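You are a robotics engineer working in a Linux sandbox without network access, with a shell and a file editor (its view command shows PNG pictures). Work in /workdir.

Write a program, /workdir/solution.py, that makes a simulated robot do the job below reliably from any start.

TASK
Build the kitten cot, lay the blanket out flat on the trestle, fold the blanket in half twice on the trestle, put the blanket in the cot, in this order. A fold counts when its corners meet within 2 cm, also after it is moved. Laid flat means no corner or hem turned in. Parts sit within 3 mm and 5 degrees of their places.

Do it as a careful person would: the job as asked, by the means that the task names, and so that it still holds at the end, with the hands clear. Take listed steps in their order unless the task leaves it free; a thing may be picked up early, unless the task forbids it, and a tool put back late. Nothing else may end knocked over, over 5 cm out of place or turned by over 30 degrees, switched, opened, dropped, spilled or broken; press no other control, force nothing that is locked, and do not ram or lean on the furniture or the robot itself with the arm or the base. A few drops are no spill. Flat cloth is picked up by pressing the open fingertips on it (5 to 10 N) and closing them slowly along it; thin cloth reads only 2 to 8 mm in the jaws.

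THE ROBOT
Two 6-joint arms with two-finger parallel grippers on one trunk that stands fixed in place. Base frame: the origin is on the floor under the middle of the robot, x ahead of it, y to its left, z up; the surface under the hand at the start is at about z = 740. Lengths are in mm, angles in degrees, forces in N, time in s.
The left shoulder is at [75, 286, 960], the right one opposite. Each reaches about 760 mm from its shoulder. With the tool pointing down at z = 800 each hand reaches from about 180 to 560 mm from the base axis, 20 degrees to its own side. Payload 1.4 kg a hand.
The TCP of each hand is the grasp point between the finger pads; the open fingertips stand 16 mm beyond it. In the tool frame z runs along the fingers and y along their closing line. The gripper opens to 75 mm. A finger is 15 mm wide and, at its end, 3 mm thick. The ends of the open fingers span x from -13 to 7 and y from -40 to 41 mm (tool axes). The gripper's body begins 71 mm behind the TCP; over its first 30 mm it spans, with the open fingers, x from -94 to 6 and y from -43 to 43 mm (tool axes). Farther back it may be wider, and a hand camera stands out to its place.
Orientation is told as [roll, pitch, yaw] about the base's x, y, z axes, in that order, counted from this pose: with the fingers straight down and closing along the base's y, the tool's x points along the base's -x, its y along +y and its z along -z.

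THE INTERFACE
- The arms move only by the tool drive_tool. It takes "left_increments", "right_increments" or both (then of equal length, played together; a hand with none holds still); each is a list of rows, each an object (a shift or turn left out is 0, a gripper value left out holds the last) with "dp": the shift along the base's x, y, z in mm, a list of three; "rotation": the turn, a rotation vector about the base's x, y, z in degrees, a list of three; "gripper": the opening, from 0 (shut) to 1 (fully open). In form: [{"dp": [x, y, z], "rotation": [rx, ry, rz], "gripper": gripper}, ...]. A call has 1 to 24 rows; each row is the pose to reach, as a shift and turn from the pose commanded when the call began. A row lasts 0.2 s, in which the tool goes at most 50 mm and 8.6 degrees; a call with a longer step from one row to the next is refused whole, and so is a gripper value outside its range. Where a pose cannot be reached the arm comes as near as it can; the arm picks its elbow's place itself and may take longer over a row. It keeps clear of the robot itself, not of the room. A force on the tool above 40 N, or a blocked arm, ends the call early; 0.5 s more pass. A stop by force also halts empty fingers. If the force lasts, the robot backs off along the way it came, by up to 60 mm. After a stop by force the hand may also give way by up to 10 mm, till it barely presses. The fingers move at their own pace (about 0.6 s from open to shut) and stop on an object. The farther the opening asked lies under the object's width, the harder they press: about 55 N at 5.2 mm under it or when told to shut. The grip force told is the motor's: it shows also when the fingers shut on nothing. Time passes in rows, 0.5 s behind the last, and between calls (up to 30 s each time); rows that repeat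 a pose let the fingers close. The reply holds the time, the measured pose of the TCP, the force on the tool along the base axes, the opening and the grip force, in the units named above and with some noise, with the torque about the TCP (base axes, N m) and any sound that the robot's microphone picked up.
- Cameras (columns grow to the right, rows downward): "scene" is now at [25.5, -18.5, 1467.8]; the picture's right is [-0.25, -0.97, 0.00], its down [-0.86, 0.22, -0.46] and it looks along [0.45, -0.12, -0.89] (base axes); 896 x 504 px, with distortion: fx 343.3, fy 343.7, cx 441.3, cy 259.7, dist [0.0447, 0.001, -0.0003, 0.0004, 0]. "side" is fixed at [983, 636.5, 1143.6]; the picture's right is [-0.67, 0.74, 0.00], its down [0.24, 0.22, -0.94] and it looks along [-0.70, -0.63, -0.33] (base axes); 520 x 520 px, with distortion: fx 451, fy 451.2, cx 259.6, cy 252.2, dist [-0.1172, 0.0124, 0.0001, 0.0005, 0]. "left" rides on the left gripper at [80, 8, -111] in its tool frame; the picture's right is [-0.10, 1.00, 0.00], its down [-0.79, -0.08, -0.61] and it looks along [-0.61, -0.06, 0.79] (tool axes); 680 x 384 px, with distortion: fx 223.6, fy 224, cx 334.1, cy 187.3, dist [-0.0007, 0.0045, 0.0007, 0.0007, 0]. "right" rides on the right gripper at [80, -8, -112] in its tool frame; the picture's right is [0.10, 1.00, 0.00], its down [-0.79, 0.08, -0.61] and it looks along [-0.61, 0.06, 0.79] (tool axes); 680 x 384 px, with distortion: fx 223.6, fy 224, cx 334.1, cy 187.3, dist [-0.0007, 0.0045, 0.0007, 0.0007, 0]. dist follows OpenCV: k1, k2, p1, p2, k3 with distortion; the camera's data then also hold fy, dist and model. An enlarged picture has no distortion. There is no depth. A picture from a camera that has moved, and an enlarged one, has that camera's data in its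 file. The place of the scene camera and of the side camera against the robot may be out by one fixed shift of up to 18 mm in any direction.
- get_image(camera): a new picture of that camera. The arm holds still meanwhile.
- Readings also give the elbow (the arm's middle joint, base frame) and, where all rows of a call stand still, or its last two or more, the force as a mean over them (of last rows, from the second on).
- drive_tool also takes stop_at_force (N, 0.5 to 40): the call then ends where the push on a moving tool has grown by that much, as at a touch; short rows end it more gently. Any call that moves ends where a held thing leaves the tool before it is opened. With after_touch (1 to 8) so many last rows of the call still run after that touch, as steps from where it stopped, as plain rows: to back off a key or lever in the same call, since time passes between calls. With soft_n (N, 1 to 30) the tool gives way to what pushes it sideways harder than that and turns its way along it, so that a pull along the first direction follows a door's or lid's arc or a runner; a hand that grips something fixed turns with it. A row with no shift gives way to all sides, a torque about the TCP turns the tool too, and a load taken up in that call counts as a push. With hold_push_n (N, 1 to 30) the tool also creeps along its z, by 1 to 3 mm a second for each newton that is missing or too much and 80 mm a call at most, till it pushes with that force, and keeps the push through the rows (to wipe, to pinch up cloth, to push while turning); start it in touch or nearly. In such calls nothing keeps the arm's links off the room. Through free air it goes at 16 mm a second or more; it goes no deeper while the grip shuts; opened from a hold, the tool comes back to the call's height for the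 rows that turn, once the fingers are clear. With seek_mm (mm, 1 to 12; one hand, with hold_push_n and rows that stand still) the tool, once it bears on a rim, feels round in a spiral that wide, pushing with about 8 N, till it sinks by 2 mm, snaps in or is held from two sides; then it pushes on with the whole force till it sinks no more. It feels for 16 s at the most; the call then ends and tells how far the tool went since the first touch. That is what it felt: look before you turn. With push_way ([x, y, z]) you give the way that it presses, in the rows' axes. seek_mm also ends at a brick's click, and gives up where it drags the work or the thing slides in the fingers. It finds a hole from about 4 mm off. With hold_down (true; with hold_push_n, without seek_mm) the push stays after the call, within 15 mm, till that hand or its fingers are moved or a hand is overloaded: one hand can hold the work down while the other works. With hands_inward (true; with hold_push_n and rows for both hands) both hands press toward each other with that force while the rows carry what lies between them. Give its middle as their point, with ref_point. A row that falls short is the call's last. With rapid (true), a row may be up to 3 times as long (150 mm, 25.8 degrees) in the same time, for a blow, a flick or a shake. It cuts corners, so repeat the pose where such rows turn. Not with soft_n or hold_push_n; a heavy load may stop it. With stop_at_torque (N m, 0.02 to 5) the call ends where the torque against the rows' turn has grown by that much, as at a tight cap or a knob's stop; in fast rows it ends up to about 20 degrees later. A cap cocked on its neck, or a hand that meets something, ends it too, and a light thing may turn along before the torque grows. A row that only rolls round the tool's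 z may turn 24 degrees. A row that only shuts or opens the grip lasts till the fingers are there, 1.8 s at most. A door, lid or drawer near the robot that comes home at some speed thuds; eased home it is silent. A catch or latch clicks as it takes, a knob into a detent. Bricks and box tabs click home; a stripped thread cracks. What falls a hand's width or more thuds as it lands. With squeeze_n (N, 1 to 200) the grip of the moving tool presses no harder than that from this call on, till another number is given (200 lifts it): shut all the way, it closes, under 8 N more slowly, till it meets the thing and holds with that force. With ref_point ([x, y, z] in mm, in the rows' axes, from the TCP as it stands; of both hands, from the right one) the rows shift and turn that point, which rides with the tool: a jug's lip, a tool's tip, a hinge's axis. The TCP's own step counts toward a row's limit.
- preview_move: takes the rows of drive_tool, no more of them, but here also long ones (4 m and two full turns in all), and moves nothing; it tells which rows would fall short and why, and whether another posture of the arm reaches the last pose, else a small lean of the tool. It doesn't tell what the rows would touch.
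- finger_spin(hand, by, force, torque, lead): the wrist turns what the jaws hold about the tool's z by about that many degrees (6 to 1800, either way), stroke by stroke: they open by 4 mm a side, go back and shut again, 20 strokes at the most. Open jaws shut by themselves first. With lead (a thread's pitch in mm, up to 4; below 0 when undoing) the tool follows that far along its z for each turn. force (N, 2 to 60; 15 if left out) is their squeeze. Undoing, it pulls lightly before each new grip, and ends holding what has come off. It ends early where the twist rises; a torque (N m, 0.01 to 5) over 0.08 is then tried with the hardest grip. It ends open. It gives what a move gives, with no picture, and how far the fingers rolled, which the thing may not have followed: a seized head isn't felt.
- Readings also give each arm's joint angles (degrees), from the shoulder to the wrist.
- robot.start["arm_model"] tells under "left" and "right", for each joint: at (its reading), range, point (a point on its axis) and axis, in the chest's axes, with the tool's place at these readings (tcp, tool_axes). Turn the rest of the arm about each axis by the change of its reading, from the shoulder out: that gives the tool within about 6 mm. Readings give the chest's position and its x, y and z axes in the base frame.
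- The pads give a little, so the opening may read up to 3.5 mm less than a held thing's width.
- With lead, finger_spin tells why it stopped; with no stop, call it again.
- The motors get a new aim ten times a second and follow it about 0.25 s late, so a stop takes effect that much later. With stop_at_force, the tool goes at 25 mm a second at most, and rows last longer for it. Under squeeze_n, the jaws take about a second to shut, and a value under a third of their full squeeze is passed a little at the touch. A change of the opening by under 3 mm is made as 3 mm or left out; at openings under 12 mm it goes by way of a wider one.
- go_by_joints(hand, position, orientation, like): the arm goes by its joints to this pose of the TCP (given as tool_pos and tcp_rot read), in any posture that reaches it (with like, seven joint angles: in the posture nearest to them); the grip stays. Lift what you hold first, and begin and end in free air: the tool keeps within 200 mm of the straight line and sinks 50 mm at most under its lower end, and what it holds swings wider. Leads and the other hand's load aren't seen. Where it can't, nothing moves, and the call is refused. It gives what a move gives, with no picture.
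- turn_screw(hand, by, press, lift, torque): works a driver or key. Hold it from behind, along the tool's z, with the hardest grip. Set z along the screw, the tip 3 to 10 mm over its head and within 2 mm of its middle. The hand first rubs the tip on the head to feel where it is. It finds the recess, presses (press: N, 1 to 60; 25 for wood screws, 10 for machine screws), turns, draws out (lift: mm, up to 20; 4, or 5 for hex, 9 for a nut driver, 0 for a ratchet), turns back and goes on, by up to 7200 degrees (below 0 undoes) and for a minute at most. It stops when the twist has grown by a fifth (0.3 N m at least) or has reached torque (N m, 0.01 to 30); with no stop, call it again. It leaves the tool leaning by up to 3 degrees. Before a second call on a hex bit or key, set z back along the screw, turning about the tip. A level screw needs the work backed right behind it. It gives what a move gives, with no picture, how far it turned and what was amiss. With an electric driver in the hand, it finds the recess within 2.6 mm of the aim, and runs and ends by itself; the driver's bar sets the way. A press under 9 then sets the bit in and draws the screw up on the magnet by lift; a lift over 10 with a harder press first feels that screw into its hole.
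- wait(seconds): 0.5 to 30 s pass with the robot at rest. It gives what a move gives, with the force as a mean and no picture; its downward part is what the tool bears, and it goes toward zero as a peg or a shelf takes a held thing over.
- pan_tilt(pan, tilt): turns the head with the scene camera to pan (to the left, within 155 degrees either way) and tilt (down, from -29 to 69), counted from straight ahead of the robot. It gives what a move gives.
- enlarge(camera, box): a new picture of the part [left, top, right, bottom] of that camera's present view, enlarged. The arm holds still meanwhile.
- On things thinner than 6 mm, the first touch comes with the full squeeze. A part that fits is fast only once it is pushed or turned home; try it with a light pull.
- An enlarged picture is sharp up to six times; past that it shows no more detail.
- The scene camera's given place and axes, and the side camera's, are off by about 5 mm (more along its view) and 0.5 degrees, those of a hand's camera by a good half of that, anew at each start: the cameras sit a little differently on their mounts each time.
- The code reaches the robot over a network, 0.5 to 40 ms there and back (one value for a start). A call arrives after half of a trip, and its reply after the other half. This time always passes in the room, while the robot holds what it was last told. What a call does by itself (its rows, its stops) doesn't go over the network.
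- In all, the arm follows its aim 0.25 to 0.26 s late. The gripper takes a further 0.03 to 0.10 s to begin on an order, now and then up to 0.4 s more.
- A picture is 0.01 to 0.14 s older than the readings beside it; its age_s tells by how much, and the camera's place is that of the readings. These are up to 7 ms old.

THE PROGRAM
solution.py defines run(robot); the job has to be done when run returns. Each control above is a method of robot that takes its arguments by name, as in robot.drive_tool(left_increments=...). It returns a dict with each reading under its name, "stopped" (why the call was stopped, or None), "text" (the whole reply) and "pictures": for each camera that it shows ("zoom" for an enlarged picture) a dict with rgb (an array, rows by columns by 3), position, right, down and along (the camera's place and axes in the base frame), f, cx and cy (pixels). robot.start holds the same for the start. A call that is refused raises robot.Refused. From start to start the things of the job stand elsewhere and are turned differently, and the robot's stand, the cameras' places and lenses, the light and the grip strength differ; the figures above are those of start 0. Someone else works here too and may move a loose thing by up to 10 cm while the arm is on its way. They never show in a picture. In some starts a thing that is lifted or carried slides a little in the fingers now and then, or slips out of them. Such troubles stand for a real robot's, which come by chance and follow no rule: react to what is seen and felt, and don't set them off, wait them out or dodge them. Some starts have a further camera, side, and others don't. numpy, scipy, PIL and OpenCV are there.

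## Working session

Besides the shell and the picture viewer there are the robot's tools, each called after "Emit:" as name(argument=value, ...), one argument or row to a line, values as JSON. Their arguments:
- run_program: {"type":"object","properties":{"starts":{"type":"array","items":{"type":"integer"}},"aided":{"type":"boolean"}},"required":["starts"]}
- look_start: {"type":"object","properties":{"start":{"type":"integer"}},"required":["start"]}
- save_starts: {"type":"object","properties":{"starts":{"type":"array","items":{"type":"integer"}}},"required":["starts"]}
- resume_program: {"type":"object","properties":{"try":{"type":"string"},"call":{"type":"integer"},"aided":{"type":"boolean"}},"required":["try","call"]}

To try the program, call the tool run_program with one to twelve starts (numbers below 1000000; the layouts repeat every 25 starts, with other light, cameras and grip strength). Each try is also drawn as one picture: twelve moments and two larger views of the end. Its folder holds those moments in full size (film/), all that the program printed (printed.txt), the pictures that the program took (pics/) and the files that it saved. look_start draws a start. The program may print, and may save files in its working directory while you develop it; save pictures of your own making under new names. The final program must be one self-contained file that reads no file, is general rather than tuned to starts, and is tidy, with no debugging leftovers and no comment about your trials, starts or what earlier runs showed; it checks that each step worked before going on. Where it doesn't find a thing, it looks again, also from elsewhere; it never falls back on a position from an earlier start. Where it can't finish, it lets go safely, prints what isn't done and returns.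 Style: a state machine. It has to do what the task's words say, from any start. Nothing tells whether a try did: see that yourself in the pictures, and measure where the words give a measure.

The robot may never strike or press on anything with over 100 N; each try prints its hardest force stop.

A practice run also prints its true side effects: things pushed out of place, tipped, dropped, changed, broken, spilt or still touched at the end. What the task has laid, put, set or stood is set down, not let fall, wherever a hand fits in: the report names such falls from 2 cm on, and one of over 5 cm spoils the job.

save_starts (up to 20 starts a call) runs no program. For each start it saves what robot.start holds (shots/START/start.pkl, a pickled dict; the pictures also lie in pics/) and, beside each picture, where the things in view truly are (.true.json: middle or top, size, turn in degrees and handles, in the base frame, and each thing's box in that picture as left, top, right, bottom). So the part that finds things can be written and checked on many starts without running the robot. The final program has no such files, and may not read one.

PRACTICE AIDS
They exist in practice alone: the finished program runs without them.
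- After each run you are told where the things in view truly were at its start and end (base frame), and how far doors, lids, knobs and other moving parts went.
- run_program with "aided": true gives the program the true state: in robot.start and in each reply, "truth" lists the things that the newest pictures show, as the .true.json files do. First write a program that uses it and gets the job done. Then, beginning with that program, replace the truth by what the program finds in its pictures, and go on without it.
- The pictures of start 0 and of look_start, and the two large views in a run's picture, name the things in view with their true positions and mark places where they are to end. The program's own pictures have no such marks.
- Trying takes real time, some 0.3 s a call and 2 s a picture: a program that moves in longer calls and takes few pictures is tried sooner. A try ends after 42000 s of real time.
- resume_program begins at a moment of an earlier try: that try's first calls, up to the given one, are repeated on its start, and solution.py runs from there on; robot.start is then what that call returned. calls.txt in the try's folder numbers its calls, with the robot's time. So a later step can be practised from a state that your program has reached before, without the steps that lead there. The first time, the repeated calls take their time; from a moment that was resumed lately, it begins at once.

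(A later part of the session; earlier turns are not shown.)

```bash
cd /workdir && cat src/h_cloth.py dev/lib.py solution.py dev/off_build.py dev/lg.sh dev/l1.sh
```

```text
# ---------------------------------------------------------------- handling the blanket

LONG, SHORT = 510.0, 390.0


def trailing(length, laid, friction=0.45):
    """How far beyond a cloth's free end, and how high, it is held so that a part of it lies taut."""
    pull, hanging = friction * laid + 1e-3, length - laid
    return laid + pull * np.arcsinh(hanging / pull), np.hypot(hanging, pull) - pull


class Cloth:
    """Pinches, carries and lays the blanket."""

    def __init__(self, rig, scene):
        self.rig, self.scene = rig, scene
        self.flips, self.spot = {}, None
        self.P = dict(opening=60, press=7, pivot=20, back=5, rows=7, taut=0)

    def at(self, away, left, up=0.0):
        return apply(self.spot, (away, left, up))

    def way(self, degrees=0.0):
        return heading(self.spot[:3, 0]) + degrees

    def room(self, points):
        """How far points on the trestle are from its edges, from the things on it and from being hidden."""
        scene, eye = self.scene, self.rig.view.eye
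        edges = (scene.table_size / 2 - 8 - np.abs(apply(inverse(scene.table), points)[..., :2])).min(-1)
        over_beam = eye + (points - eye) * (eye[2] - 899) / (eye[2] - TABLE_Z)
        return np.minimum.reduce([edges, scene.boxes("table", "blanket").distance(points + 10 * EZ),
                                  BODY.distance(over_beam) + 15])

    def choose_spot(self):
        scene = self.scene
        cover = block(np.linspace(-SHORT / 2, SHORT / 2, 10), np.linspace(-LONG / 2, LONG / 2, 12), [0])
        spots = scene.table @ np.concatenate([frame(turn(EZ, yaw), block(np.arange(-190, -60, 8), np.arange(-80, 200, 8), [0]))
                                              for yaw in range(-15, 16, 3)])
        room = self.room(apply(spots, cover)).min(1)
        scores = np.minimum(room, 20 + room / 3) - 0.1 * norm(spots[:, :2, 3] - (300, 0))
        self.spot = spots[np.argmax(scores)]
        trace("spot", self.spot[:3, 3], self.way(), room[np.argmax(scores)])

    def look(self):
        region = apply(self.spot, block(np.linspace(-190, 210, 5), np.linspace(-265, 265, 6), [0]))
        self.scene.expect_blanket(region)
        self.scene.step_aside([hand for hand in HANDS if hand not in self.flips], region)
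        outline = self.scene.find_blanket()
        trace("blanket", outline.area / LONG / SHORT, outline=outline)
        return outline

    def plan(self, stations, flips=None):
        paths, flips, cost = plan_paths(self.rig, stations, self.scene.boxes("table", "blanket"), flips)
        if not np.isfinite(cost): trace("plan", WHY[-6:])
        WHY.clear()
        if not np.isfinite(cost):
            raise Trouble("the blanket is out of reach")
        return paths, flips

    def pinch(self, targets):
        """Presses the open fingertips on the cloth at (point, inward heading) and closes them slowly."""
        rig, stations, P = self.rig, {}, self.P
        for hand, (point, inward) in targets.items():
            point = at_height(point, TABLE_Z) + P["pivot"] * toward(inward)
            stations[hand] = [Station(point + up * EZ, inward, 0, care, choices, P["opening"], 6, P["back"])
                              for up, care, choices in ((95, (0.4, 0.2, 0.4), FREE), (2, (1, 0.7, 4), LEVEL))]
        paths, flips = self.plan(stations)
        rig.travel({hand: path[0] for hand, path in paths.items()}, self.scene.boxes(),
                   dict.fromkeys(paths, P["opening"]), more=True)
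        rig.move({hand: shift(22 * EZ) @ path[1] for hand, path in paths.items()})
        rig.move({hand: path[1] for hand, path in paths.items()}, bias=rig.sag(paths), more=True)
        free = {hand: rig.bias[hand] for hand in paths}
        rig.stay(paths, bias={hand: rig.lean(hand, -P["press"] * EZ) for hand in paths}, rows=2)
        trace("pressed", [(tip(rig.pose(h)) - tip(rig.goal[h]), rig.goal[h][:3, 2]) for h in paths])
        rig.move({hand: shift(-2 * EZ) @ path[1] for hand, path in paths.items()},
                 dict.fromkeys(paths, (P["opening"], 8)), rows=P["rows"], more=True)
        rig.stay(paths, dict.fromkeys(paths, 0), rows=2, more=True)
        rig.move({hand: path[0] for hand, path in paths.items()}, bias=free)
        trace("pinched", [rig.gap(hand) for hand in paths], hands=list(paths))
        self.flips.update({hand: flips[hand] for hand in paths if rig.gap(hand) > 0.8})
        return all(hand in self.flips for hand in paths)

    def carry(self, stations, **options):
        self.rig.move(self.plan(stations, self.flips)[0], **options)
        if not options.get("more") and any(self.rig.gap(hand) < 0.8 for hand in stations):
            raise Trouble("the blanket slipped out")

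    def line(self, course, **options):
        """Stations for both hands from rows of (away, span, up)."""
        return {hand: [Station(self.at(away, SIDE[hand] * span / 2, up), self.way(), care=(0.2, 0.2, 0.2), **options)
                       for away, span, up in course] for hand in HANDS}

    def span(self):
        return norm(tip(self.rig.pose("left")) - tip(self.rig.pose("right")))

    def stretch(self, away, span, up):
        """Parts the hands until the cloth between them is taut, and gives its length."""
        rig = self.rig
        self.carry(self.line([(away, span, up)]))
        while span - self.span() < 22 and span < 640:
            span += 40
            rig.move({hand: shift(20 * SIDE[hand] * self.spot[:3, 1]) @ rig.goal[hand] for hand in HANDS})
        trace("taut", span, self.span(), hands=["scene"])
        return self.span()

    def let_go(self, hands, outward=None):
        rig = self.rig
        rig.stay(hands, dict.fromkeys(hands, 40), rows=3, more=True)
        stations = {}
        for hand in hands:
            closing = heading(rig.goal[hand][:3, 1]) + 180 * self.flips[hand]
            point = tip(rig.goal[hand]) + (0 if outward is None else 15 * toward(outward[hand]))
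            stations[hand] = [Station(point + up * EZ, closing, care=(0.3, 0.1, 0.1), opening=40, margin=2) for up in (30, 100)]
        rig.move(self.plan(stations, self.flips)[0])
        for hand in hands:
            del self.flips[hand]

    def grab(self, choose):
        for _ in range(3):
            targets = {hand: target for hand, target in choose(self.look()).items() if hand not in self.flips}
            if self.pinch(targets):
                return
        raise Trouble("the fingers got no hold of the blanket")

    def open_out(self, first):
        second = OTHER[first]
        side = SIDE[second]

        def outermost(outline):
            best = max(outline.tips(), key=lambda t: norm(t.point - outline.points.mean(0)) - 0.25 * t.point[0])
            return {first: (best.point, heading(outline.points[norm(outline.points - best.point) < 70].mean(0) - best.point))}

        self.grab(outermost)
        start = tip(self.rig.goal[first])
        self.carry({first: [Station(point, self.way(), care=(0.1, 0.15, 0.15)) for point in [
            at_height((start + self.at(0, 0)) / 2, TABLE_Z + 300), self.at(-70, 170 * side, 650), self.at(-60, 60 * side, 590),
            self.at(-40, -90 * side, 490), self.at(0, -250 * side, 330)]]})

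        def tail(outline):
            best = max(outline.tips(), key=lambda t: t.point @ toward(self.way(105 * side)))
            return {second: (best.point, best.inward)}

        self.grab(tail)
        length = self.stretch(120, max(self.span(), 500), 400)
        self.carry(self.line([(120, length, 340), (50, length, 290), (-60, length, 210), (-110, length - 20, 160)]), more=True)
        self.carry({first: [Station(self.at(-160, -220 * side, 40), self.way(), care=(0.1, 0.2, 0.2))]}, more=True)
        self.let_go([first])

        def apex(outline):
            held = tip(self.rig.pose(second))
            def distance(t):
                away, left, _ = (t.point - held) @ self.spot[:3, :3]
                return np.hypot(left, away + held[2] - TABLE_Z - 40)
            trace("apex", [(round(distance(t)), round(t.score, 2)) for t in outline.tips()])
            best = max(outline.tips(), key=lambda t: (t.score + 0.02) * np.exp(-((distance(t) - LONG + 15) / 50) ** 2))
            return {first: (best.point, best.inward)}

        self.grab(apex)

    def lay_out(self):
        length = min(self.stretch(150, 440, 450) + self.P["taut"], LONG)
        far = SHORT / 2 + 10
        stations = self.line([(far, length, SHORT + 10)] + [(far - run, length, up) for run, up in (
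            trailing(SHORT - 15, laid) for laid in (20, 80, 160, 250))])
        for hand in HANDS:
            stations[hand].append(Station(self.at(-SHORT / 2 + 18, SIDE[hand] * length / 2, 10), self.way(-30 * SIDE[hand]),
                                          care=(0.4, 0.5, 0.5), opening=20, margin=3))
        self.carry({hand: course[:1] for hand, course in stations.items()})
        trace("hanging", hands=["side", "scene"])
        self.carry({hand: course[1:] for hand, course in stations.items()})
        trace("laid", hands=["left", "right"])
        self.let_go(HANDS, {hand: self.way(135 * SIDE[hand]) for hand in HANDS})
import glob,json,os,sys,pickle,time
for _f in sorted(glob.glob('/workdir/src/*.py')):
    exec(compile(open(_f).read(),_f,'exec'))
from PIL import Image
np.set_printoptions(precision=1,suppress=True,linewidth=170)
def load(path):
    d=json.load(open(path[:-4]+'.json')); d['rgb']=np.array(Image.open(path).convert('RGB'))
    p=Picture(d); p.path=path; return p
def save(path,img): Image.fromarray(np.asarray(img).astype(np.uint8)).save(path)
def mosaic(imgs,cols,path='/tmp/m.png',w=None):
    imgs=[np.dstack([i]*3) if i.ndim==2 else i for i in imgs]
    if w: imgs=[cv2.resize(i,(w,int(i.shape[0]*w/i.shape[1])),interpolation=cv2.INTER_AREA) for i in imgs]
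    h=max(i.shape[0] for i in imgs);w=max(i.shape[1] for i in imgs);rows=-(-len(imgs)//cols)
    m=np.zeros((h*rows,w*cols,3),np.uint8)
    for k,i in enumerate(imgs): m[h*(k//cols):h*(k//cols)+i.shape[0],w*(k%cols):w*(k%cols)+i.shape[1]]=i
    save(path,m)
def label(img,t,at=(4,14)):
    cv2.putText(img,str(t),at,0,0.5,(0,0,0),3);cv2.putText(img,str(t),at,0,0.5,(255,255,0),1);return img
def truth(s):
    d={}
    for s2 in (s%25,s%25+25):
        for f in glob.glob(f'/workdir/shots/{s2}/pics/*.true.json'):
            for o in json.load(open(f))['things']: d[o['name']]=o
    return d
import re
def start_no(): return int(re.search(r'start(\d+)',os.getcwd()).group(1))
def log(*a):
    with open('log.txt','a') as f: print(*a,file=f)
class Spy:
    """dev wrapper: logs every call and keeps truth"""
    def __init__(s,robot):
        s._r=robot; s.start=robot.start; s.Refused=robot.Refused; s.T={o['name']:o for o in robot.start.get('truth',[])}; s.n=0; s.t0=time.time()
        s.f=open('calls.pkl','wb'); SPY[0]=s; s.t=0
    def __getattr__(s,name):
        def call(**k):
            r=getattr(s._r,name)(**k); s.n+=1; s.t=r.get('t',s.t)
            s.T.update({o['name']:o for o in r.get('truth',[])})
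            pickle.dump((s.n,name,k,{a:b for a,b in r.items() if a!='pictures'},time.time()-s.t0),s.f); s.f.flush()
            extra=[l for l in r['text'].split('\n') if not re.match(r'(t:|left_|right_|chest|head pan|taken|\S+ joints allow|[\d.]+ times)',l)]
            if extra or r['stopped']: log('   #',s.n,name,r.get('t'),extra)
            return r
        return call
def box(c,size,yaw=0):
    return np.array([np.array(c)+turn(EZ,yaw)@(np.array(s)*size/2) for s in itertools.product((-1,1),repeat=3)])
def calls(d):
    out=[];f=open(d+'/calls.pkl','rb')
    try:
        while True: out.append(pickle.load(f))
    except Exception: return out
def pic(d):
    p=Picture.__new__(Picture); p.__dict__=dict(d); return p
def draw(p,parts,pose,img=None,col=(255,255,0),covers=()):
    img=u8(p) if img is None else img
    for u in outline(p,parts,pose,covers)[1]: cv2.circle(img,tuple((u*16).astype(int)),12,col,-1,cv2.LINE_AA,4)
    return img

def u8(p): return np.clip(p.rgb,0,255).astype(np.uint8)
SPY=[None]; _k=[0]
def fmt(x):
    if isinstance(x,(float,np.floating)): return f'{x:.2f}'
    return str(x)
def trace(*a,show=None,img=None,outline=None,hands=(),board=None,pose=None):
    s=SPY[0]
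    if s is None: print(*map(fmt,a)); return
    tag=''
    if board and s.T:
        if pose is None: s.get_image(camera='scene')
        if board in s.T:
            o=s.T[board]; c=s.T['kitten cot'] if 'kitten cot' in s.T else s.T['cot']; C=frame(turn(EZ,c['yaw']),at_height(c.get('centre',c.get('top')),740)); mid=(0,0,o['size'][2]/2)
            t=apply(inverse(C),o['centre'])
            if pose is None: a+=('TRUE',t-apply(SEATS[board],mid),wrap(o['yaw']-c['yaw']),o['tilt'])
            else: a+=('ERR',apply(pose,mid)-t,wrap(heading(pose[:3,0])-o['yaw']+c['yaw']))
    if outline is not None:
        img=show_outline(outline,s.T); pickle.dump((s.n,outline.points,s.T.get('blanket')),open(f'o{s.n:03d}.pkl','wb'))
    if hands and VERBOSE[0]:
        ims=[np.asarray(s.get_image(camera=h)['pictures'][h]['rgb']).astype(np.uint8) for h in hands if h in s.start['pictures']]
        ims=[cv2.resize(i[120:384,190:490],(575,506),interpolation=cv2.INTER_CUBIC) if i.shape[0]==384 else cv2.resize(i,(506,506)) if i.shape[0]==520 else cv2.resize(i[:,150:750],(600,506)) for i in ims]
        img=np.concatenate(ims,1)
    if (outline is not None or hands) and 'blanket' in s.T: a=a+('TRUE',np.array(s.T['blanket']['own_corners']).astype(int).tolist(),s.T['blanket'].get('lies_open'))
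    if show is not None or img is not None:
        _k[0]+=1; tag=f'd{_k[0]:03d}_{a[0]}.jpg'.replace(' ','_'); Image.fromarray(draw(*show) if img is None else img).save(tag,quality=88)
    log(f'[{s.n} t={s.t} r={time.time()-s.t0:.0f}]',*map(fmt,a),tag)
def show_outline(o,T=None,marks=()):
    p=o.picture; im=u8(p)
    for u in p.pixels(o.points[::2]): cv2.circle(im,tuple((u*16).astype(int)),10,(255,255,0),-1,cv2.LINE_AA,4)
    for t in o.tips():
        u=p.pixels(t.point); cv2.circle(im,tuple(u.astype(int)),5,(0,255,255),1); label(im,f'{t.score:.2f}',tuple(p.pixels(t.point-22*toward(t.inward)).astype(int)-(14,-4)))
    if T is not None and 'blanket' in T:
        for i,c in enumerate(T['blanket']['own_corners']):
            u=p.pixels(c).astype(int); cv2.drawMarker(im,tuple(u),(255,255,255),cv2.MARKER_CROSS,12,1); cv2.putText(im,str(i),tuple(u+(5,-5)),0,0.7,(255,255,255),2)
    for m in marks: cv2.drawMarker(im,tuple(p.pixels(m).astype(int)),(0,0,255),cv2.MARKER_TILTED_CROSS,10,2)
    return im

VERBOSE=[True]
import traceback
def guard(f):
    def run(robot):
        try: f(Spy(robot))
        except Exception as e:
            tb=traceback.extract_tb(e.__traceback__); log('EXC',repr(e)[:300],[(t.name,t.lineno) for t in tb[1:]])
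    return run
class Ideal:
    """offline robot: goes exactly where told"""
    class Refused(Exception): pass
    def __init__(s,pan=-4):
        s.P={h:rest_pose(h,2) for h in HANDS}; s.G={h:75. for h in HANDS}; s.t=0; s.rows=[]
        a=turn(EZ,pan)@turn(EY,55)
        s.start=s.r(); s.start['pictures']={'scene':dict(rgb=np.zeros((504,896,3)),position=[27,-3,1468],right=-a[:,1],down=-a[:,2],along=a[:,0],f=343,cx=448,cy=252)}
    def r(s):
        d={'stopped':None,'t':s.t,'text':''}
        for h in HANDS:
            d[h+'_tool_pos']=s.P[h][:3,3].copy(); d[h+'_tcp_rot']=Rotation.from_matrix(s.P[h][:3,:3]@DOWN).as_euler('xyz',True); d[h+'_finger_gap']=max(s.G[h],8); d[h+'_contact_force']=[0,0,0]
        return d
    def drive_tool(s,**k):
        for h in HANDS:
            if h+'_increments' in k:
                rows=k[h+'_increments']; P=s.P[h]; n=len(rows)
                for row in rows:
                    s.P[h]=frame(turn(row.get('rotation',[0,0,0]))@P[:3,:3],P[:3,3]+row['dp']); s.G[h]=row.get('gripper',s.G[h]/75)*75; s.rows.append((h,s.P[h]))
        s.t+=0.2*n+0.5
        return s.r()
def offline(s):
    L=pickle.load(open('/workdir/dev/layouts.pkl','rb'))[s]
    g=Rig(Ideal(heading(L['table'][:3,0])-4)); sc=Scene(g)
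    sc.table,sc.table_size,sc.cot,sc.rack,sc.leaflet=L['table'],np.array([740.,1380]),L['cot'],L['rack'],L['leaflet']
    sc.boards={n:sc.rack@RACK_SLOT[n] for n in BOARDS}; sc.expect_blanket(truth(s)['blanket']['corners'])
    return g,sc
def sub(f,a,b):
    f='/workdir/src/'+[x for x in os.listdir('/workdir/src') if x.startswith(f)][0]; s=open(f).read(); assert s.count(a)==1,(f,s.count(a),a); open(f,'w').write(s.replace(a,b))
import sys; sys.path.insert(0,'/workdir/dev')
from lib import *
@guard
def run(robot):
    g=Rig(robot); sc=Scene(g); sc.survey(); b=Builder(g,sc)
    for n in BOARDS: b.build(n)
    sc.rest(which=2)
    trace('rack',img=u8(g.close_up(apply(sc.rack,RACK),10)))
import sys; sys.path.insert(0,'/workdir/dev')
import lib
from lib import *
out=[]
lib.trace=lambda *a,**k: out.append(' '.join(map(fmt,a))) if a[0] in('fetch','meeting','drag') else None
for s in map(int,sys.argv[1:]):
    g,sc=offline(s); t=time.time(); b=Builder(g,sc); out.clear()
    st={}
    def find_cot():
        sc.boards.update({n:sc.cot@SEATS[n] for n in sc.seated})
    sc.find_cot=find_cot; sc.see_board=lambda n,p,l:p
    take,rel=b.take,b.release
    def take2(h,p):
        r=take(h,p); st['p']=p if abs(p[2,3]-790)<.1 and b.holder is None and norm(p[:3,3]-sc.cot[:3,3])<220 else None; return r
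    def rel2(h):
        if st['p'] is not None: sc.cot=g.pose(h)@inverse(st['p'])@sc.cot
        rel(h)
    b.take,b.release=take2,rel2
    try:
        for n in BOARDS: b.build(n)
    except Trouble as e: out.append('TROUBLE %s %s'%(e,[(t.name,t.lineno) for t in traceback.extract_tb(e.__traceback__)[1:]]))
    print(s,round(g.robot.t),round(time.time()-t,1),' | '.join(re.sub(r'\s+',' ',o if o[0]=='T' else o.split("[")[0]) for o in out),flush=True)
#!/bin/sh
# usage: lg.sh run [tail] [width]
for d in /workdir/runs/$1*; do echo "== ${d##*/}"; grep -v "] hand \|calibration \|postures\|] cot \[\|] leaflet \[\|] rack \[" $d/log.txt | sed 's/np.float64//g; s/array//g; s/ d[0-9]*_[a-z_0-9]*.jpg//; s/, /,/g; s/  */ /g' | cut -c1-${3:-200} | tail -${2:-30}; done
#!/bin/sh
# usage: l1.sh run start [width]
grep -v "] hand \|calibration \|postures\|] cot \[\|] leaflet \[\|] rack \[" /workdir/runs/$1_start$2/log.txt | sed 's/np.float64//g; s/array//g; s/ d0*\([0-9]*\)_[a-z_0-9]*.jpg/ d\1/; s/, /,/g; s/  */ /g; s/\[ /[/g; s/ \]/]/g; s/^\[\([0-9]*\) t=\([0-9]*\)[0-9.]* r=[0-9]*\]/\1 \2s/' | cut -c1-${3:-200}
```

```bash
cd /workdir && ls runs | tail -30; ls runs/014_start0 | head -50; for s in 2 21 19 1; do echo == $s; sh dev/l1.sh 014 $s 170; done
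```

```text
010_start13
010_start14
010_start17
010_start18
010_start22
010_start3
010_start8
011_start13
011_start18
012_start1
012_start10
012_start13
012_start16
012_start18
012_start22
013_start13
013_start21
013_start8
014_start0
014_start12
014_start13
014_start18
014_start19
014_start2
014_start21
014_start24
014_start3
014_start5
014_start6
014_start7
calls.pkl
calls.txt
d001_board.jpg
d002_board.jpg
d003_board.jpg
d004_board.jpg
d005_board.jpg
d006_board.jpg
d007_board.jpg
d008_board.jpg
d009_board.jpg
d010_board.jpg
d011_board.jpg
d012_board.jpg
d013_board.jpg
d014_board.jpg
d015_rack.jpg
film
film.png
log.txt
pics
printed.txt
solution.py
== 2
43 74s reach inf 
43 74s drag right 1.34 [348.2 -380.4 790.] [0.2 -0. -1.] to [468. -586.6 740.] -73.91 
47 85s took right 11.80 [-1. -1.9 1.7] 
53 90s reach 0.58 
53 90s fetch headboard left 3.45 [60. 0. 103.] [0. 0. -1.] 
55 98s board headboard 0.97 [-0.9 -0.1 0.7] [0.1 0.2 0.] ERR [2.6 3.9 0.5] -0.49 d1
57 101s took left 8.50 [-0. -0.4 2.4] 
59 103s board headboard 1.00 [-1.2 -1.6 2.1] [0.3 0. 0.2] ERR [3.8 2.3 2.2] -0.54 d2
59 103s meeting 2.03 [434.3 53.8 928.2] [0.8 0.6 -0.] [-0.5 0.7 0.5] [-75. -0. 103.] [1. 0. -0.3] 
61 109s board headboard 0.98 [-3.7 -1.7 -1.5] [0. 0.3 -0.9] ERR [3.6 3.5 1.9] 0.17 d3
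64 115s board headboard 0.97 [-0.3 0.2 -0.1] [0. 0.1 -0.] ERR [3. 3.1 2.1] -0.12 d4
68 119s took right 8.70 [0.5 0.1 -0.5] 
73 130s board headboard 0.94 [-0.2 0.2 -0.8] [0.2 -0.2 0.] ERR [2.8 1.5 -3.6] -0.93 d5
75 131s board headboard 0.95 [-0.8 0. 0.2] [0.1 -0.1 -0.1] ERR [1.7 1.4 -2.8] -0.89 d6
76 132s feet [1.6 1.5 65.8 1.6 0.9 66.] 
77 132s feet [1. 1.2 65. 1. 0.7 65.2] 
78 133s feet [0.3 -1.1 61.8 0.3 -1.4 61.3] 
79 134s feet [1.1 -0.4 63.2 1.1 -0.3 63.3] 
82 137s entered [0.7 1.9 47.2 0.7 1.2 48.8] TRUE [-0.3 -2.4 51.5] 0.00 1 
84 142s searched [-2.1 1.8 42.7 -2.1 1.1 45.6] TRUE [-0.3 -2.4 47.5] 0.00 1 
86 144s down [0.7 0.7 -2.5 0.7 -0.6 0.] TRUE [0. -1.4 2.5] 0.00 1 
93 167s board headboard 0.97 [-0.2 -0.5 0.9] [-0.3 0.4 -0.1] ERR [0. 0.3 0.4] -0.10 d7
94 167s seat 1.04 0.54 TRUE [0.3 -0.4 0.5] 0.00 0 
94 167s reach 0.26 
94 167s fetch footboard right 4.05 [-45. -0. 49.] [0.7 0. -0.7] 
96 173s board footboard 1.00 [-0. -0.1 0.] [-0.3 0. -0.1] ERR [2.7 6.5 1.7] -0.77 d8
98 176s took right 8.40 [0.3 -0.7 -1.1] 
100 178s board footboard 1.00 [-2.9 -0. 0.7] [-0.7 -0.6 -0.3] ERR [3.2 3.4 2.8] -0.02 d9
104 185s board footboard 0.87 [-2.9 -1.5 3.5] [-3. 0.9 -0.1] ERR [0.9 2.9 6.8] -0.58 d10
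106 186s board footboard 1.00 [2.3 1.6 -1.] [2. -2.4 1.7] ERR [1.6 3.4 4.8] 0.91 d11
107 187s feet [2.3 1.7 66. 2.3 0.9 68.5] 
108 188s feet [2.3 1.4 65.9 2.3 0.9 68.8] 
109 188s feet [1.9 1.5 65.6 1.9 1.2 68.3] 
110 189s feet [2. 1.1 65.5 2. 1. 68.1] 
113 192s entered [13.9 6.6 48.5 13.5 4.1 62.1] TRUE [11.8 -0.9 53.] -2.00 4 
115 197s searched [6.5 3.1 41.4 6.3 1.3 49.3] TRUE [13.1 0.8 46.] -1.00 6 
118 199s board footboard 1.00 [-7.8 -3. 4.7] [-4.7 4.4 -0.6] ERR [-5.5 4. 5.3] 0.95 d12
120 200s board footboard 1.00 [2.5 3.4 -1.7] [4.3 -2.4 2.] ERR [-4.4 4.8 2.5] 3.35 d13
121 201s feet [-3.9 -2.8 66. -3.9 -2.3 66.7] 
123 203s entered [1.1 -2.4 43.7 1.1 -2.8 49.3] TRUE [4.5 -8.3 44.] -3.00 7 
125 209s searched [0.6 2. 43.1 0.5 0.4 48.7] TRUE [10.1 -2.6 44.] -3.00 8 
128 210s board footboard 0.88 [-8.2 -2.9 3.2] [-4. 6.4 -1.2] ERR [-7.3 4.7 6.1] 1.64 d14
130 212s board footboard 0.00 [0. 0. 0.] [0. 0. 0.] ERR [-8.4 5.2 4.5] 3.01 d15
131 213s feet [5.3 1.1 66.6 5.3 0.5 67.9] 
132 214s feet [3. 0.7 64.4 3. 0.8 65.] 
134 216s entered [2.9 0.9 39.5 2.9 1.4 40.5] TRUE [10.8 -3.8 37.] -3.00 14 
136 218s down [30.5 15.7 15.4 27.9 7.8 51.8] TRUE [33.3 3.9 32.] -5.00 18 
139 220s board footboard 0.00 [0. 0. 0.] [0. 0. 0.] ERR [-6.7 3.5 7.] 1.96 d16
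141 221s board footboard 0.00 [0. 0. 0.] [0. 0. 0.] ERR [-6. 3.3 6.4] 1.94 d17
142 222s feet [1.7 0.3 67. 1.7 0.5 67.3] 
143 223s feet [-0.8 0.3 64.8 -0.8 1.2 64.] 
145 225s entered [3.6 4. 42.4 3.6 4.4 47.6] TRUE [10.5 -0.7 40.] -2.00 11 
147 230s searched [3.5 4. 40.7 3.5 2.9 47.1] TRUE [12. 1. 39.] -2.00 12 
EXC Trouble('the footboard does not go into the posts') [('run',6),('build',326),('insert',301)]
== 21
43 73s reach inf 
43 73s drag right 0.87 [497. -423.2 790.] [0.2 -0. -1.] to [401.5 -573.4 740.] -85.63 
47 90s took right 11.80 [-0.3 -2.2 1.4] 
52 95s reach 0.58 
52 95s fetch headboard right 0.68 [-60. -0. 94.] [1. 0. -0.3] 
55 107s board headboard 0.98 [0.3 0. 0.1] [0.1 0.2 0.2] ERR [1.4 2. 2.8] 0.31 d1
59 111s took right 8.70 [2.7 -0.1 1.3] 
61 113s board headboard 0.93 [-8.5 -2.4 -15.9] [-0.1 0.5 -0.2] ERR [2.7 -2.6 7.2] -0.01 d2
64 118s board headboard 0.95 [-9.5 -0.8 -11.2] [0.1 6.2 -0.3] ERR [2.3 1.5 -2.7] -0.08 d3
66 120s board headboard 0.95 [1.6 -0.4 -0.9] [-0.1 0.1 -0.1] ERR [2.5 1.8 -3.6] -0.28 d4
67 121s feet [0.5 -1.4 63.9 0.5 -1.1 64.7] 
69 123s entered [3.8 1. 46.6 3.8 0.5 49.2] TRUE [-2.1 -0.8 51.5] 0.00 2 
71 129s searched [2.2 1.6 46. 2.2 -0.6 49.6] TRUE [-2.1 -0.8 52.5] 0.00 2 
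74 130s board headboard 0.95 [-2. 0.6 2.2] [0.2 -0.6 0.3] ERR [1.7 0.6 -2.3] -0.29 d5
76 131s board headboard 0.97 [0.2 -0.4 -0.3] [-0.1 0. 0.] ERR [1.7 1.5 -3.2] -0.92 d6
77 132s feet [-3.6 -1.2 70.5 -3.6 0.1 70.5] 
78 133s feet [-4.9 -1. 70.3 -4.9 0.4 69.6] 
79 133s feet [-4.4 -0.6 66.4 -4.4 -0.2 66.6] 
80 134s feet [-3.4 -0.5 66.6 -3.4 -0.5 66.5] 
82 136s entered [-0.8 1.1 51.4 -0.8 -0.8 55.] TRUE [-4.3 -2.6 56.5] 0.00 2 
84 141s searched [-1.9 1.4 46.2 -2. -1.6 49.7] TRUE [-10.4 -3. 47.5] 0.00 5 
87 143s board headboard 0.95 [-12.9 -0.2 -4.2] [0. 5.9 -0.] ERR [1.6 0.8 -1.9] -0.23 d7
89 145s board headboard 0.94 [0.5 -0.6 1.] [-0.3 -0.1 -0.2] ERR [0.8 1.2 -1.9] -0.89 d8
90 146s feet [4.6 3.9 71.7 4.6 2.1 73.4] 
91 146s feet [4.2 1.8 68.3 4.2 1.7 70.7] 
92 147s feet [4.1 -0.1 62.4 4.1 -1. 61.2] 
93 148s feet [5.1 2. 64.6 5.1 1. 65.2] 
96 150s entered [4.3 2.9 50.6 4.3 1.3 52.4] TRUE [2. -0.3 54.5] 0.00 2 
98 156s searched [2.3 -0.5 39.4 2.3 -0.5 39.4] TRUE [0.9 -1.2 40.5] 0.00 1 
100 158s down [0.7 1. -0.1 0.7 0.4 1.1] TRUE [1. -0.2 2.5] 0.00 1 
105 171s board headboard 0.98 [0.4 -0.4 0.5] [-0.2 0.4 -0.1] ERR [-0.1 -0. 0.] -0.12 d9
106 171s seat 0.77 0.43 TRUE [1. -0.2 0.5] 0.00 0 
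106 171s reach 0.26 
106 171s fetch footboard right 1.85 [-45. -0. 40.] [0.6 0. -0.8] 
108 177s board footboard 1.00 [-0.8 -2.7 0.2] [-0.6 -0.1 -0.2] ERR [1.6 1.9 3.8] -0.22 d10
111 181s took right 8.40 [-0.3 0.1 0.7] 
113 183s board footboard 1.00 [-0.1 -1. -1.4] [-1.2 -0.2 -0.8] ERR [1.3 3.2 3.] -0.65 d11
116 188s board footboard 1.00 [0.1 0.4 1.4] [0.1 -0.1 0.] ERR [4.2 1.4 -0.3] -0.13 d12
118 189s board footboard 1.00 [-0. -0.1 -0.3] [-0. 0. -0.] ERR [4. 2. -1.2] 0.07 d13
119 190s feet [-0.9 -1. 63.5 -0.9 -1. 63.3] 
121 192s entered [3.7 0.8 41.3 3.7 0.5 46.2] TRUE [-1.2 -1.8 41.] 1.00 7 
123 197s searched [-1.5 -0.8 37.3 -1.5 -0.4 37.5] TRUE [-12.3 -1.8 32.] 0.00 12 
125 200s down [36.8 9.8 15.4 33.9 11.9 55.] TRUE [-2.9 0.3 28.] 0.00 13 
128 202s board footboard 1.00 [-6.6 -0.8 -2.8] [-0.3 8.3 -1.7] ERR [6.5 -0.1 4.5] -3.08 d14
130 203s board footboard 0.93 [-0.3 -0.5 3.] [-1.6 -1.8 0.7] ERR [3.9 1.1 7.7] -2.52 d15
131 204s feet [-3.7 -2.4 64.2 -3.7 -1.5 67.3] 
133 206s entered [-3.6 -3.4 40.7 -3.6 -2.2 41.8] TRUE [-7.4 -2.7 34.] 3.00 12 
 # 134 drive_tool 208.2 ['stops so far: 1,the hardest at 52 N','stopped in row 7 (right hand): the force on the tool passed its limit at 52 N (the readings are from after
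EXC Trouble('a move was stopped: stopped in row 7 (right hand): the force on the tool passed its limit at 52 N (the readings are from after the stop); the commanded pose 
== 19
42 70s reach 2.00 
42 70s drag right 0.89 [530.4 -522.1 790.] [0.3 -0. -0.9] to [403.3 -666. 740.] -84.23 
47 78s took right 12.00 [0. -2.7 0.9] 
52 84s reach 0.58 
52 84s fetch headboard left 3.94 [60. 0. 103.] [0.2 0. -1.] 
54 91s board headboard 0.98 [-0.5 -0.6 1.3] [0.3 0.2 0.1] ERR [2.7 -0.5 4.3] -0.18 d1
56 93s took left 8.60 [1.8 -0. -0.4] 
58 95s board headboard 0.99 [-1. -2.3 1.6] [0.3 0.4 0.2] ERR [3.1 -1. 4.5] -0.04 d2
58 95s meeting 2.54 [480. 242.6 886.1] [0.9 0.4 0.1] [-0.2 0.4 0.9] [-75. -0. 103.] [1. 0. -0.1] 
60 100s board headboard 0.96 [3.4 -1.7 -5.] [-0.4 -2.9 -0.7] ERR [3.4 0. 2.2] 0.19 d3
64 107s board headboard 0.95 [0.9 0.1 -0.5] [-0.1 -0.1 0.1] ERR [2.5 0.7 1.4] -0.61 d4
67 110s took right 8.70 [-0.7 -0.7 0.4] 
73 122s board headboard 0.87 [-5.3 -2.3 -8.5] [-0.9 3.5 -0.5] ERR [2.9 1.4 -2.7] -0.99 d5
75 124s board headboard 0.66 [10.7 5.4 -2.1] [3.4 -4.8 0.] ERR [5.8 3.9 -6.1] -0.59 d6
76 125s feet [-1. -3.5 54.8 -1. -2.8 54.3] 
77 126s feet [-0.5 0. 62.7 -0.5 -0.5 62.] 
78 127s feet [-0.5 2.5 66.3 -0.5 3.2 66.1] 
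79 128s feet [0.6 0.7 66.1 0.6 0.9 66.] 
81 129s entered [1.5 1.7 47. 1.5 1.6 48.1] TRUE [-5.2 -1.1 54.5] 1.00 4 
83 135s searched [-1. 3. 45.8 -1. 3.8 47.3] TRUE [-13.3 -1.7 52.5] 2.00 5 
86 136s board headboard 0.89 [-6.2 -1.8 -1.2] [-1. 4.1 -1.] ERR [7.6 1.9 -6.4] -2.44 d7
88 138s board headboard 0.69 [-0.3 -0.5 3.6] [-0.2 0.3 0.2] ERR [6.3 3.7 -4.2] -1.90 d8
89 139s feet [-3.9 -2.5 65.7 -3.9 -3. 65.7] 
91 141s entered [-1.6 0. 50. -1.6 -2.6 52.9] TRUE [-8.7 -6.2 55.5] 1.00 1 
93 146s searched [-2.3 2.8 48.3 -2.4 1. 51.5] TRUE [-5.5 -3.1 52.5] 1.00 3 
96 148s board headboard 0.57 [-8.1 0.4 -2.2] [0. 0.2 -0.1] ERR [-0.1 2.1 -2.4] -1.89 d9
98 149s board headboard 0.39 [21.2 3.9 -6.6] [2.9 -10.1 0.1] ERR [8.3 2.8 -10.3] -2.16 d10
99 150s feet [4.9 3.4 73.1 4.9 3.6 75.] 
100 150s feet [4.6 1.2 66.9 4.6 0.6 67.5] 
102 152s entered [6.6 6.3 51.7 6.5 1.2 55.8] TRUE [3.7 -2.2 57.5] 1.00 2 
104 158s searched [2.8 0.2 39.7 2.8 -0.8 38.3] TRUE [4.1 1.1 41.5] 0.00 4 
106 160s down [4. 5.1 6.3 3.9 0.5 9.9] TRUE [2.9 -0.7 11.5] 0.00 2 
109 162s board headboard 0.47 [-0.6 -0.3 -2.2] [0.1 2.4 -0.2] ERR [-19.9 1.8 -2.] -0.97 d11
111 163s board headboard 1.00 [-3.5 -0.3 -5.2] [0.3 3.5 -0.3] ERR [-6.9 13.6 -2.4] -0.29 d12
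112 164s feet [3.8 -1.1 77.6 3.6 -12.6 80.9] 
113 165s feet [2.4 -0.4 69.6 2.3 -5.8 70.9] 
114 166s feet [0.7 0.9 66.3 0.7 1.1 66.6] 
116 168s entered [0.6 0.3 41.8 0.6 0.4 41.7] TRUE [3.1 -5.4 44.5] 0.00 5 
118 170s down [1.8 -4.4 7.2 1.8 -2.8 11.2] TRUE [2.1 1.3 13.5] 0.00 3 
EXC Trouble('the headboard does not go into the posts') [('run',6),('build',326),('insert',301)]
== 1grep: /workdir/runs/014_start1/log.txt: No such file or directory
```

View /workdir/start0/pics/000_scene.png

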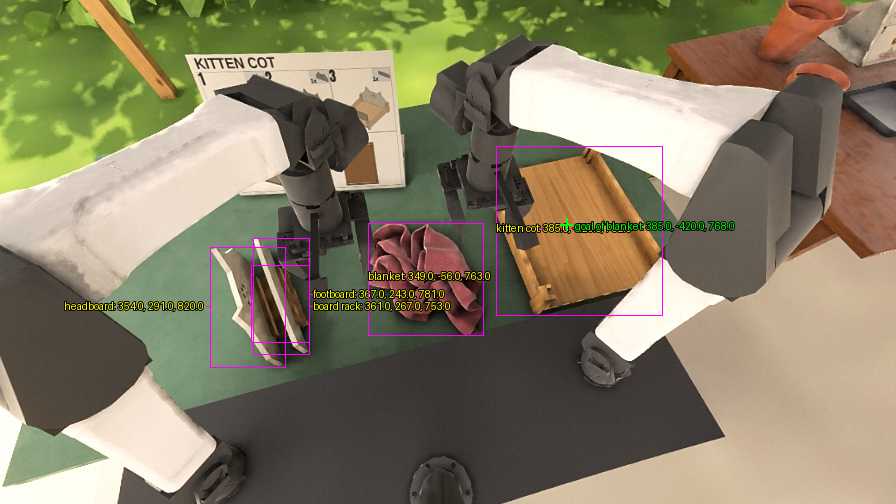

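```bash
cd /workdir && python3 dev/sheet.py 400 runs/014_start21/d003_board.jpg runs/014_start21/d004_board.jpg runs/014_start19/d005_board.jpg runs/014_start19/d006_board.jpg runs/014_start2/d010_board.jpg runs/014_start21/d013_board.jpg runs/014_start0/d015_rack.jpg runs/014_start3/d015_rack.jpg; cat dev/sheet.py
```

```text
import sys,glob
from PIL import Image, ImageDraw
# usage: sheet.py height files... -> /tmp/m.png, packed in rows
h=int(sys.argv[1]); W=1900; x=y=0; out=[]
for f in sys.argv[2:]:
    i=Image.open(f).convert('RGB'); i=i.resize((int(i.width*h/i.height),h),Image.LANCZOS)
    ImageDraw.Draw(i).text((3,3),f.split('start')[-1].replace('.jpg',''),fill=(255,255,0),stroke_width=1,stroke_fill=(0,0,0),font_size=14)
    if x+i.width>W: x=0;y+=h+2
    out.append((i,x,y)); x+=i.width+3
m=Image.new('RGB',(W if y else x,y+h))
for i,a,b in out: m.paste(i,(a,b))
m.save('/tmp/m.png')Traceback (most recent call last):
  File "/workdir/dev/sheet.py", line 6, in <module>
    i=Image.open(f).convert('RGB'); i=i.resize((int(i.width*h/i.height),h),Image.LANCZOS)
      ~~~~~~~~~~^^^
    fp = builtins.open(filename, "rb")
FileNotFoundError: [Errno 2] No such file or directory: 'runs/014_start3/d015_rack.jpg'
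```

View /tmp/m.png

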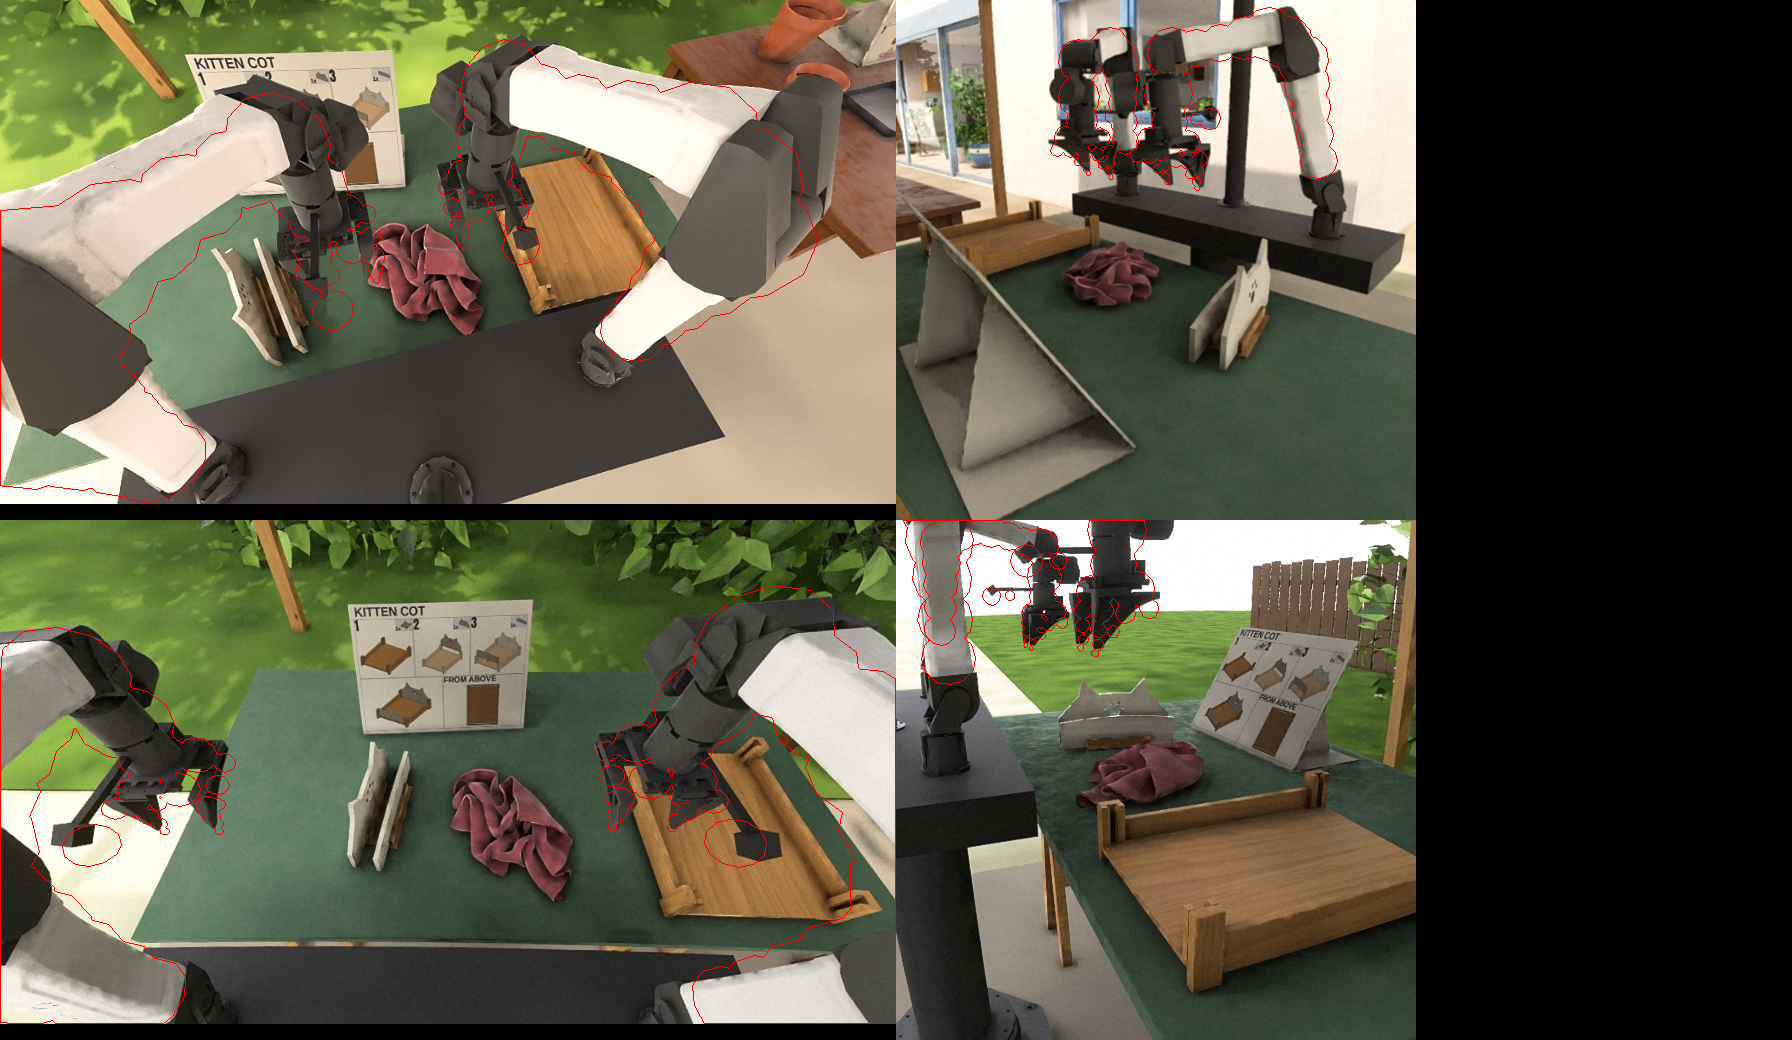

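```bash
cd /workdir && python3 dev/sheet.py 330 runs/014_start21/d003_board.jpg runs/014_start19/d005_board.jpg runs/014_start2/d010_board.jpg runs/014_start21/d013_board.jpg runs/014_start{0,3}/d*_rack.jpg runs/014_start0/d005_board.jpg runs/014_start0/d012_board.jpg; ls runs/014_start21/film; ls runs/014_start21/pics | head -80 | tr '\n' ' '
```

```text
00_0s.png
01_6s.png
02_26s.png
03_45s.png
04_63s.png
05_105s.png
06_124s.png
07_142s.png
08_156s.png
09_172s.png
10_198s.png
11_208s.png
000_left.json 000_left.png 000_right.json 000_right.png 000_scene.json 000_scene.png 000_side.json 000_side.png 002_scene.json 002_scene.png 004_scene.json 004_scene.png 005_scene.json 005_scene.png 006_zoom.json 006_zoom.png 007_scene.json 007_scene.png 008_zoom.json 008_zoom.png 009_zoom.json 009_zoom.png 013_zoom.json 013_zoom.png 015_zoom.json 015_zoom.png 018_zoom.json 018_zoom.png 020_zoom.json 020_zoom.png 023_zoom.json 023_zoom.png 025_zoom.json 025_zoom.png 028_zoom.json 028_zoom.png 034_zoom.json 034_zoom.png 036_zoom.json 036_zoom.png 039_zoom.json 039_zoom.png 041_zoom.json 041_zoom.png 044_zoom.json 044_zoom.png 048_zoom.json 048_zoom.png 050_zoom.json 050_zoom.png 056_zoom.json 056_zoom.png 064_zoom.json 064_zoom.png 068_zoom.json 068_zoom.png 075_zoom.json 075_zoom.png 078_zoom.json 078_zoom.png 079_zoom.json 079_zoom.png 081_zoom.json 081_zoom.png 084_scene.json 084_scene.png 086_scene.json 086_scene.png 088_zoom.json 088_zoom.png 089_zoom.json 089_zoom.png 091_zoom.json 091_zoom.png 098_scene.json 098_scene.png 100_scene.json 100_scene.png 102_zoom.json 102_zoom.png 
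```

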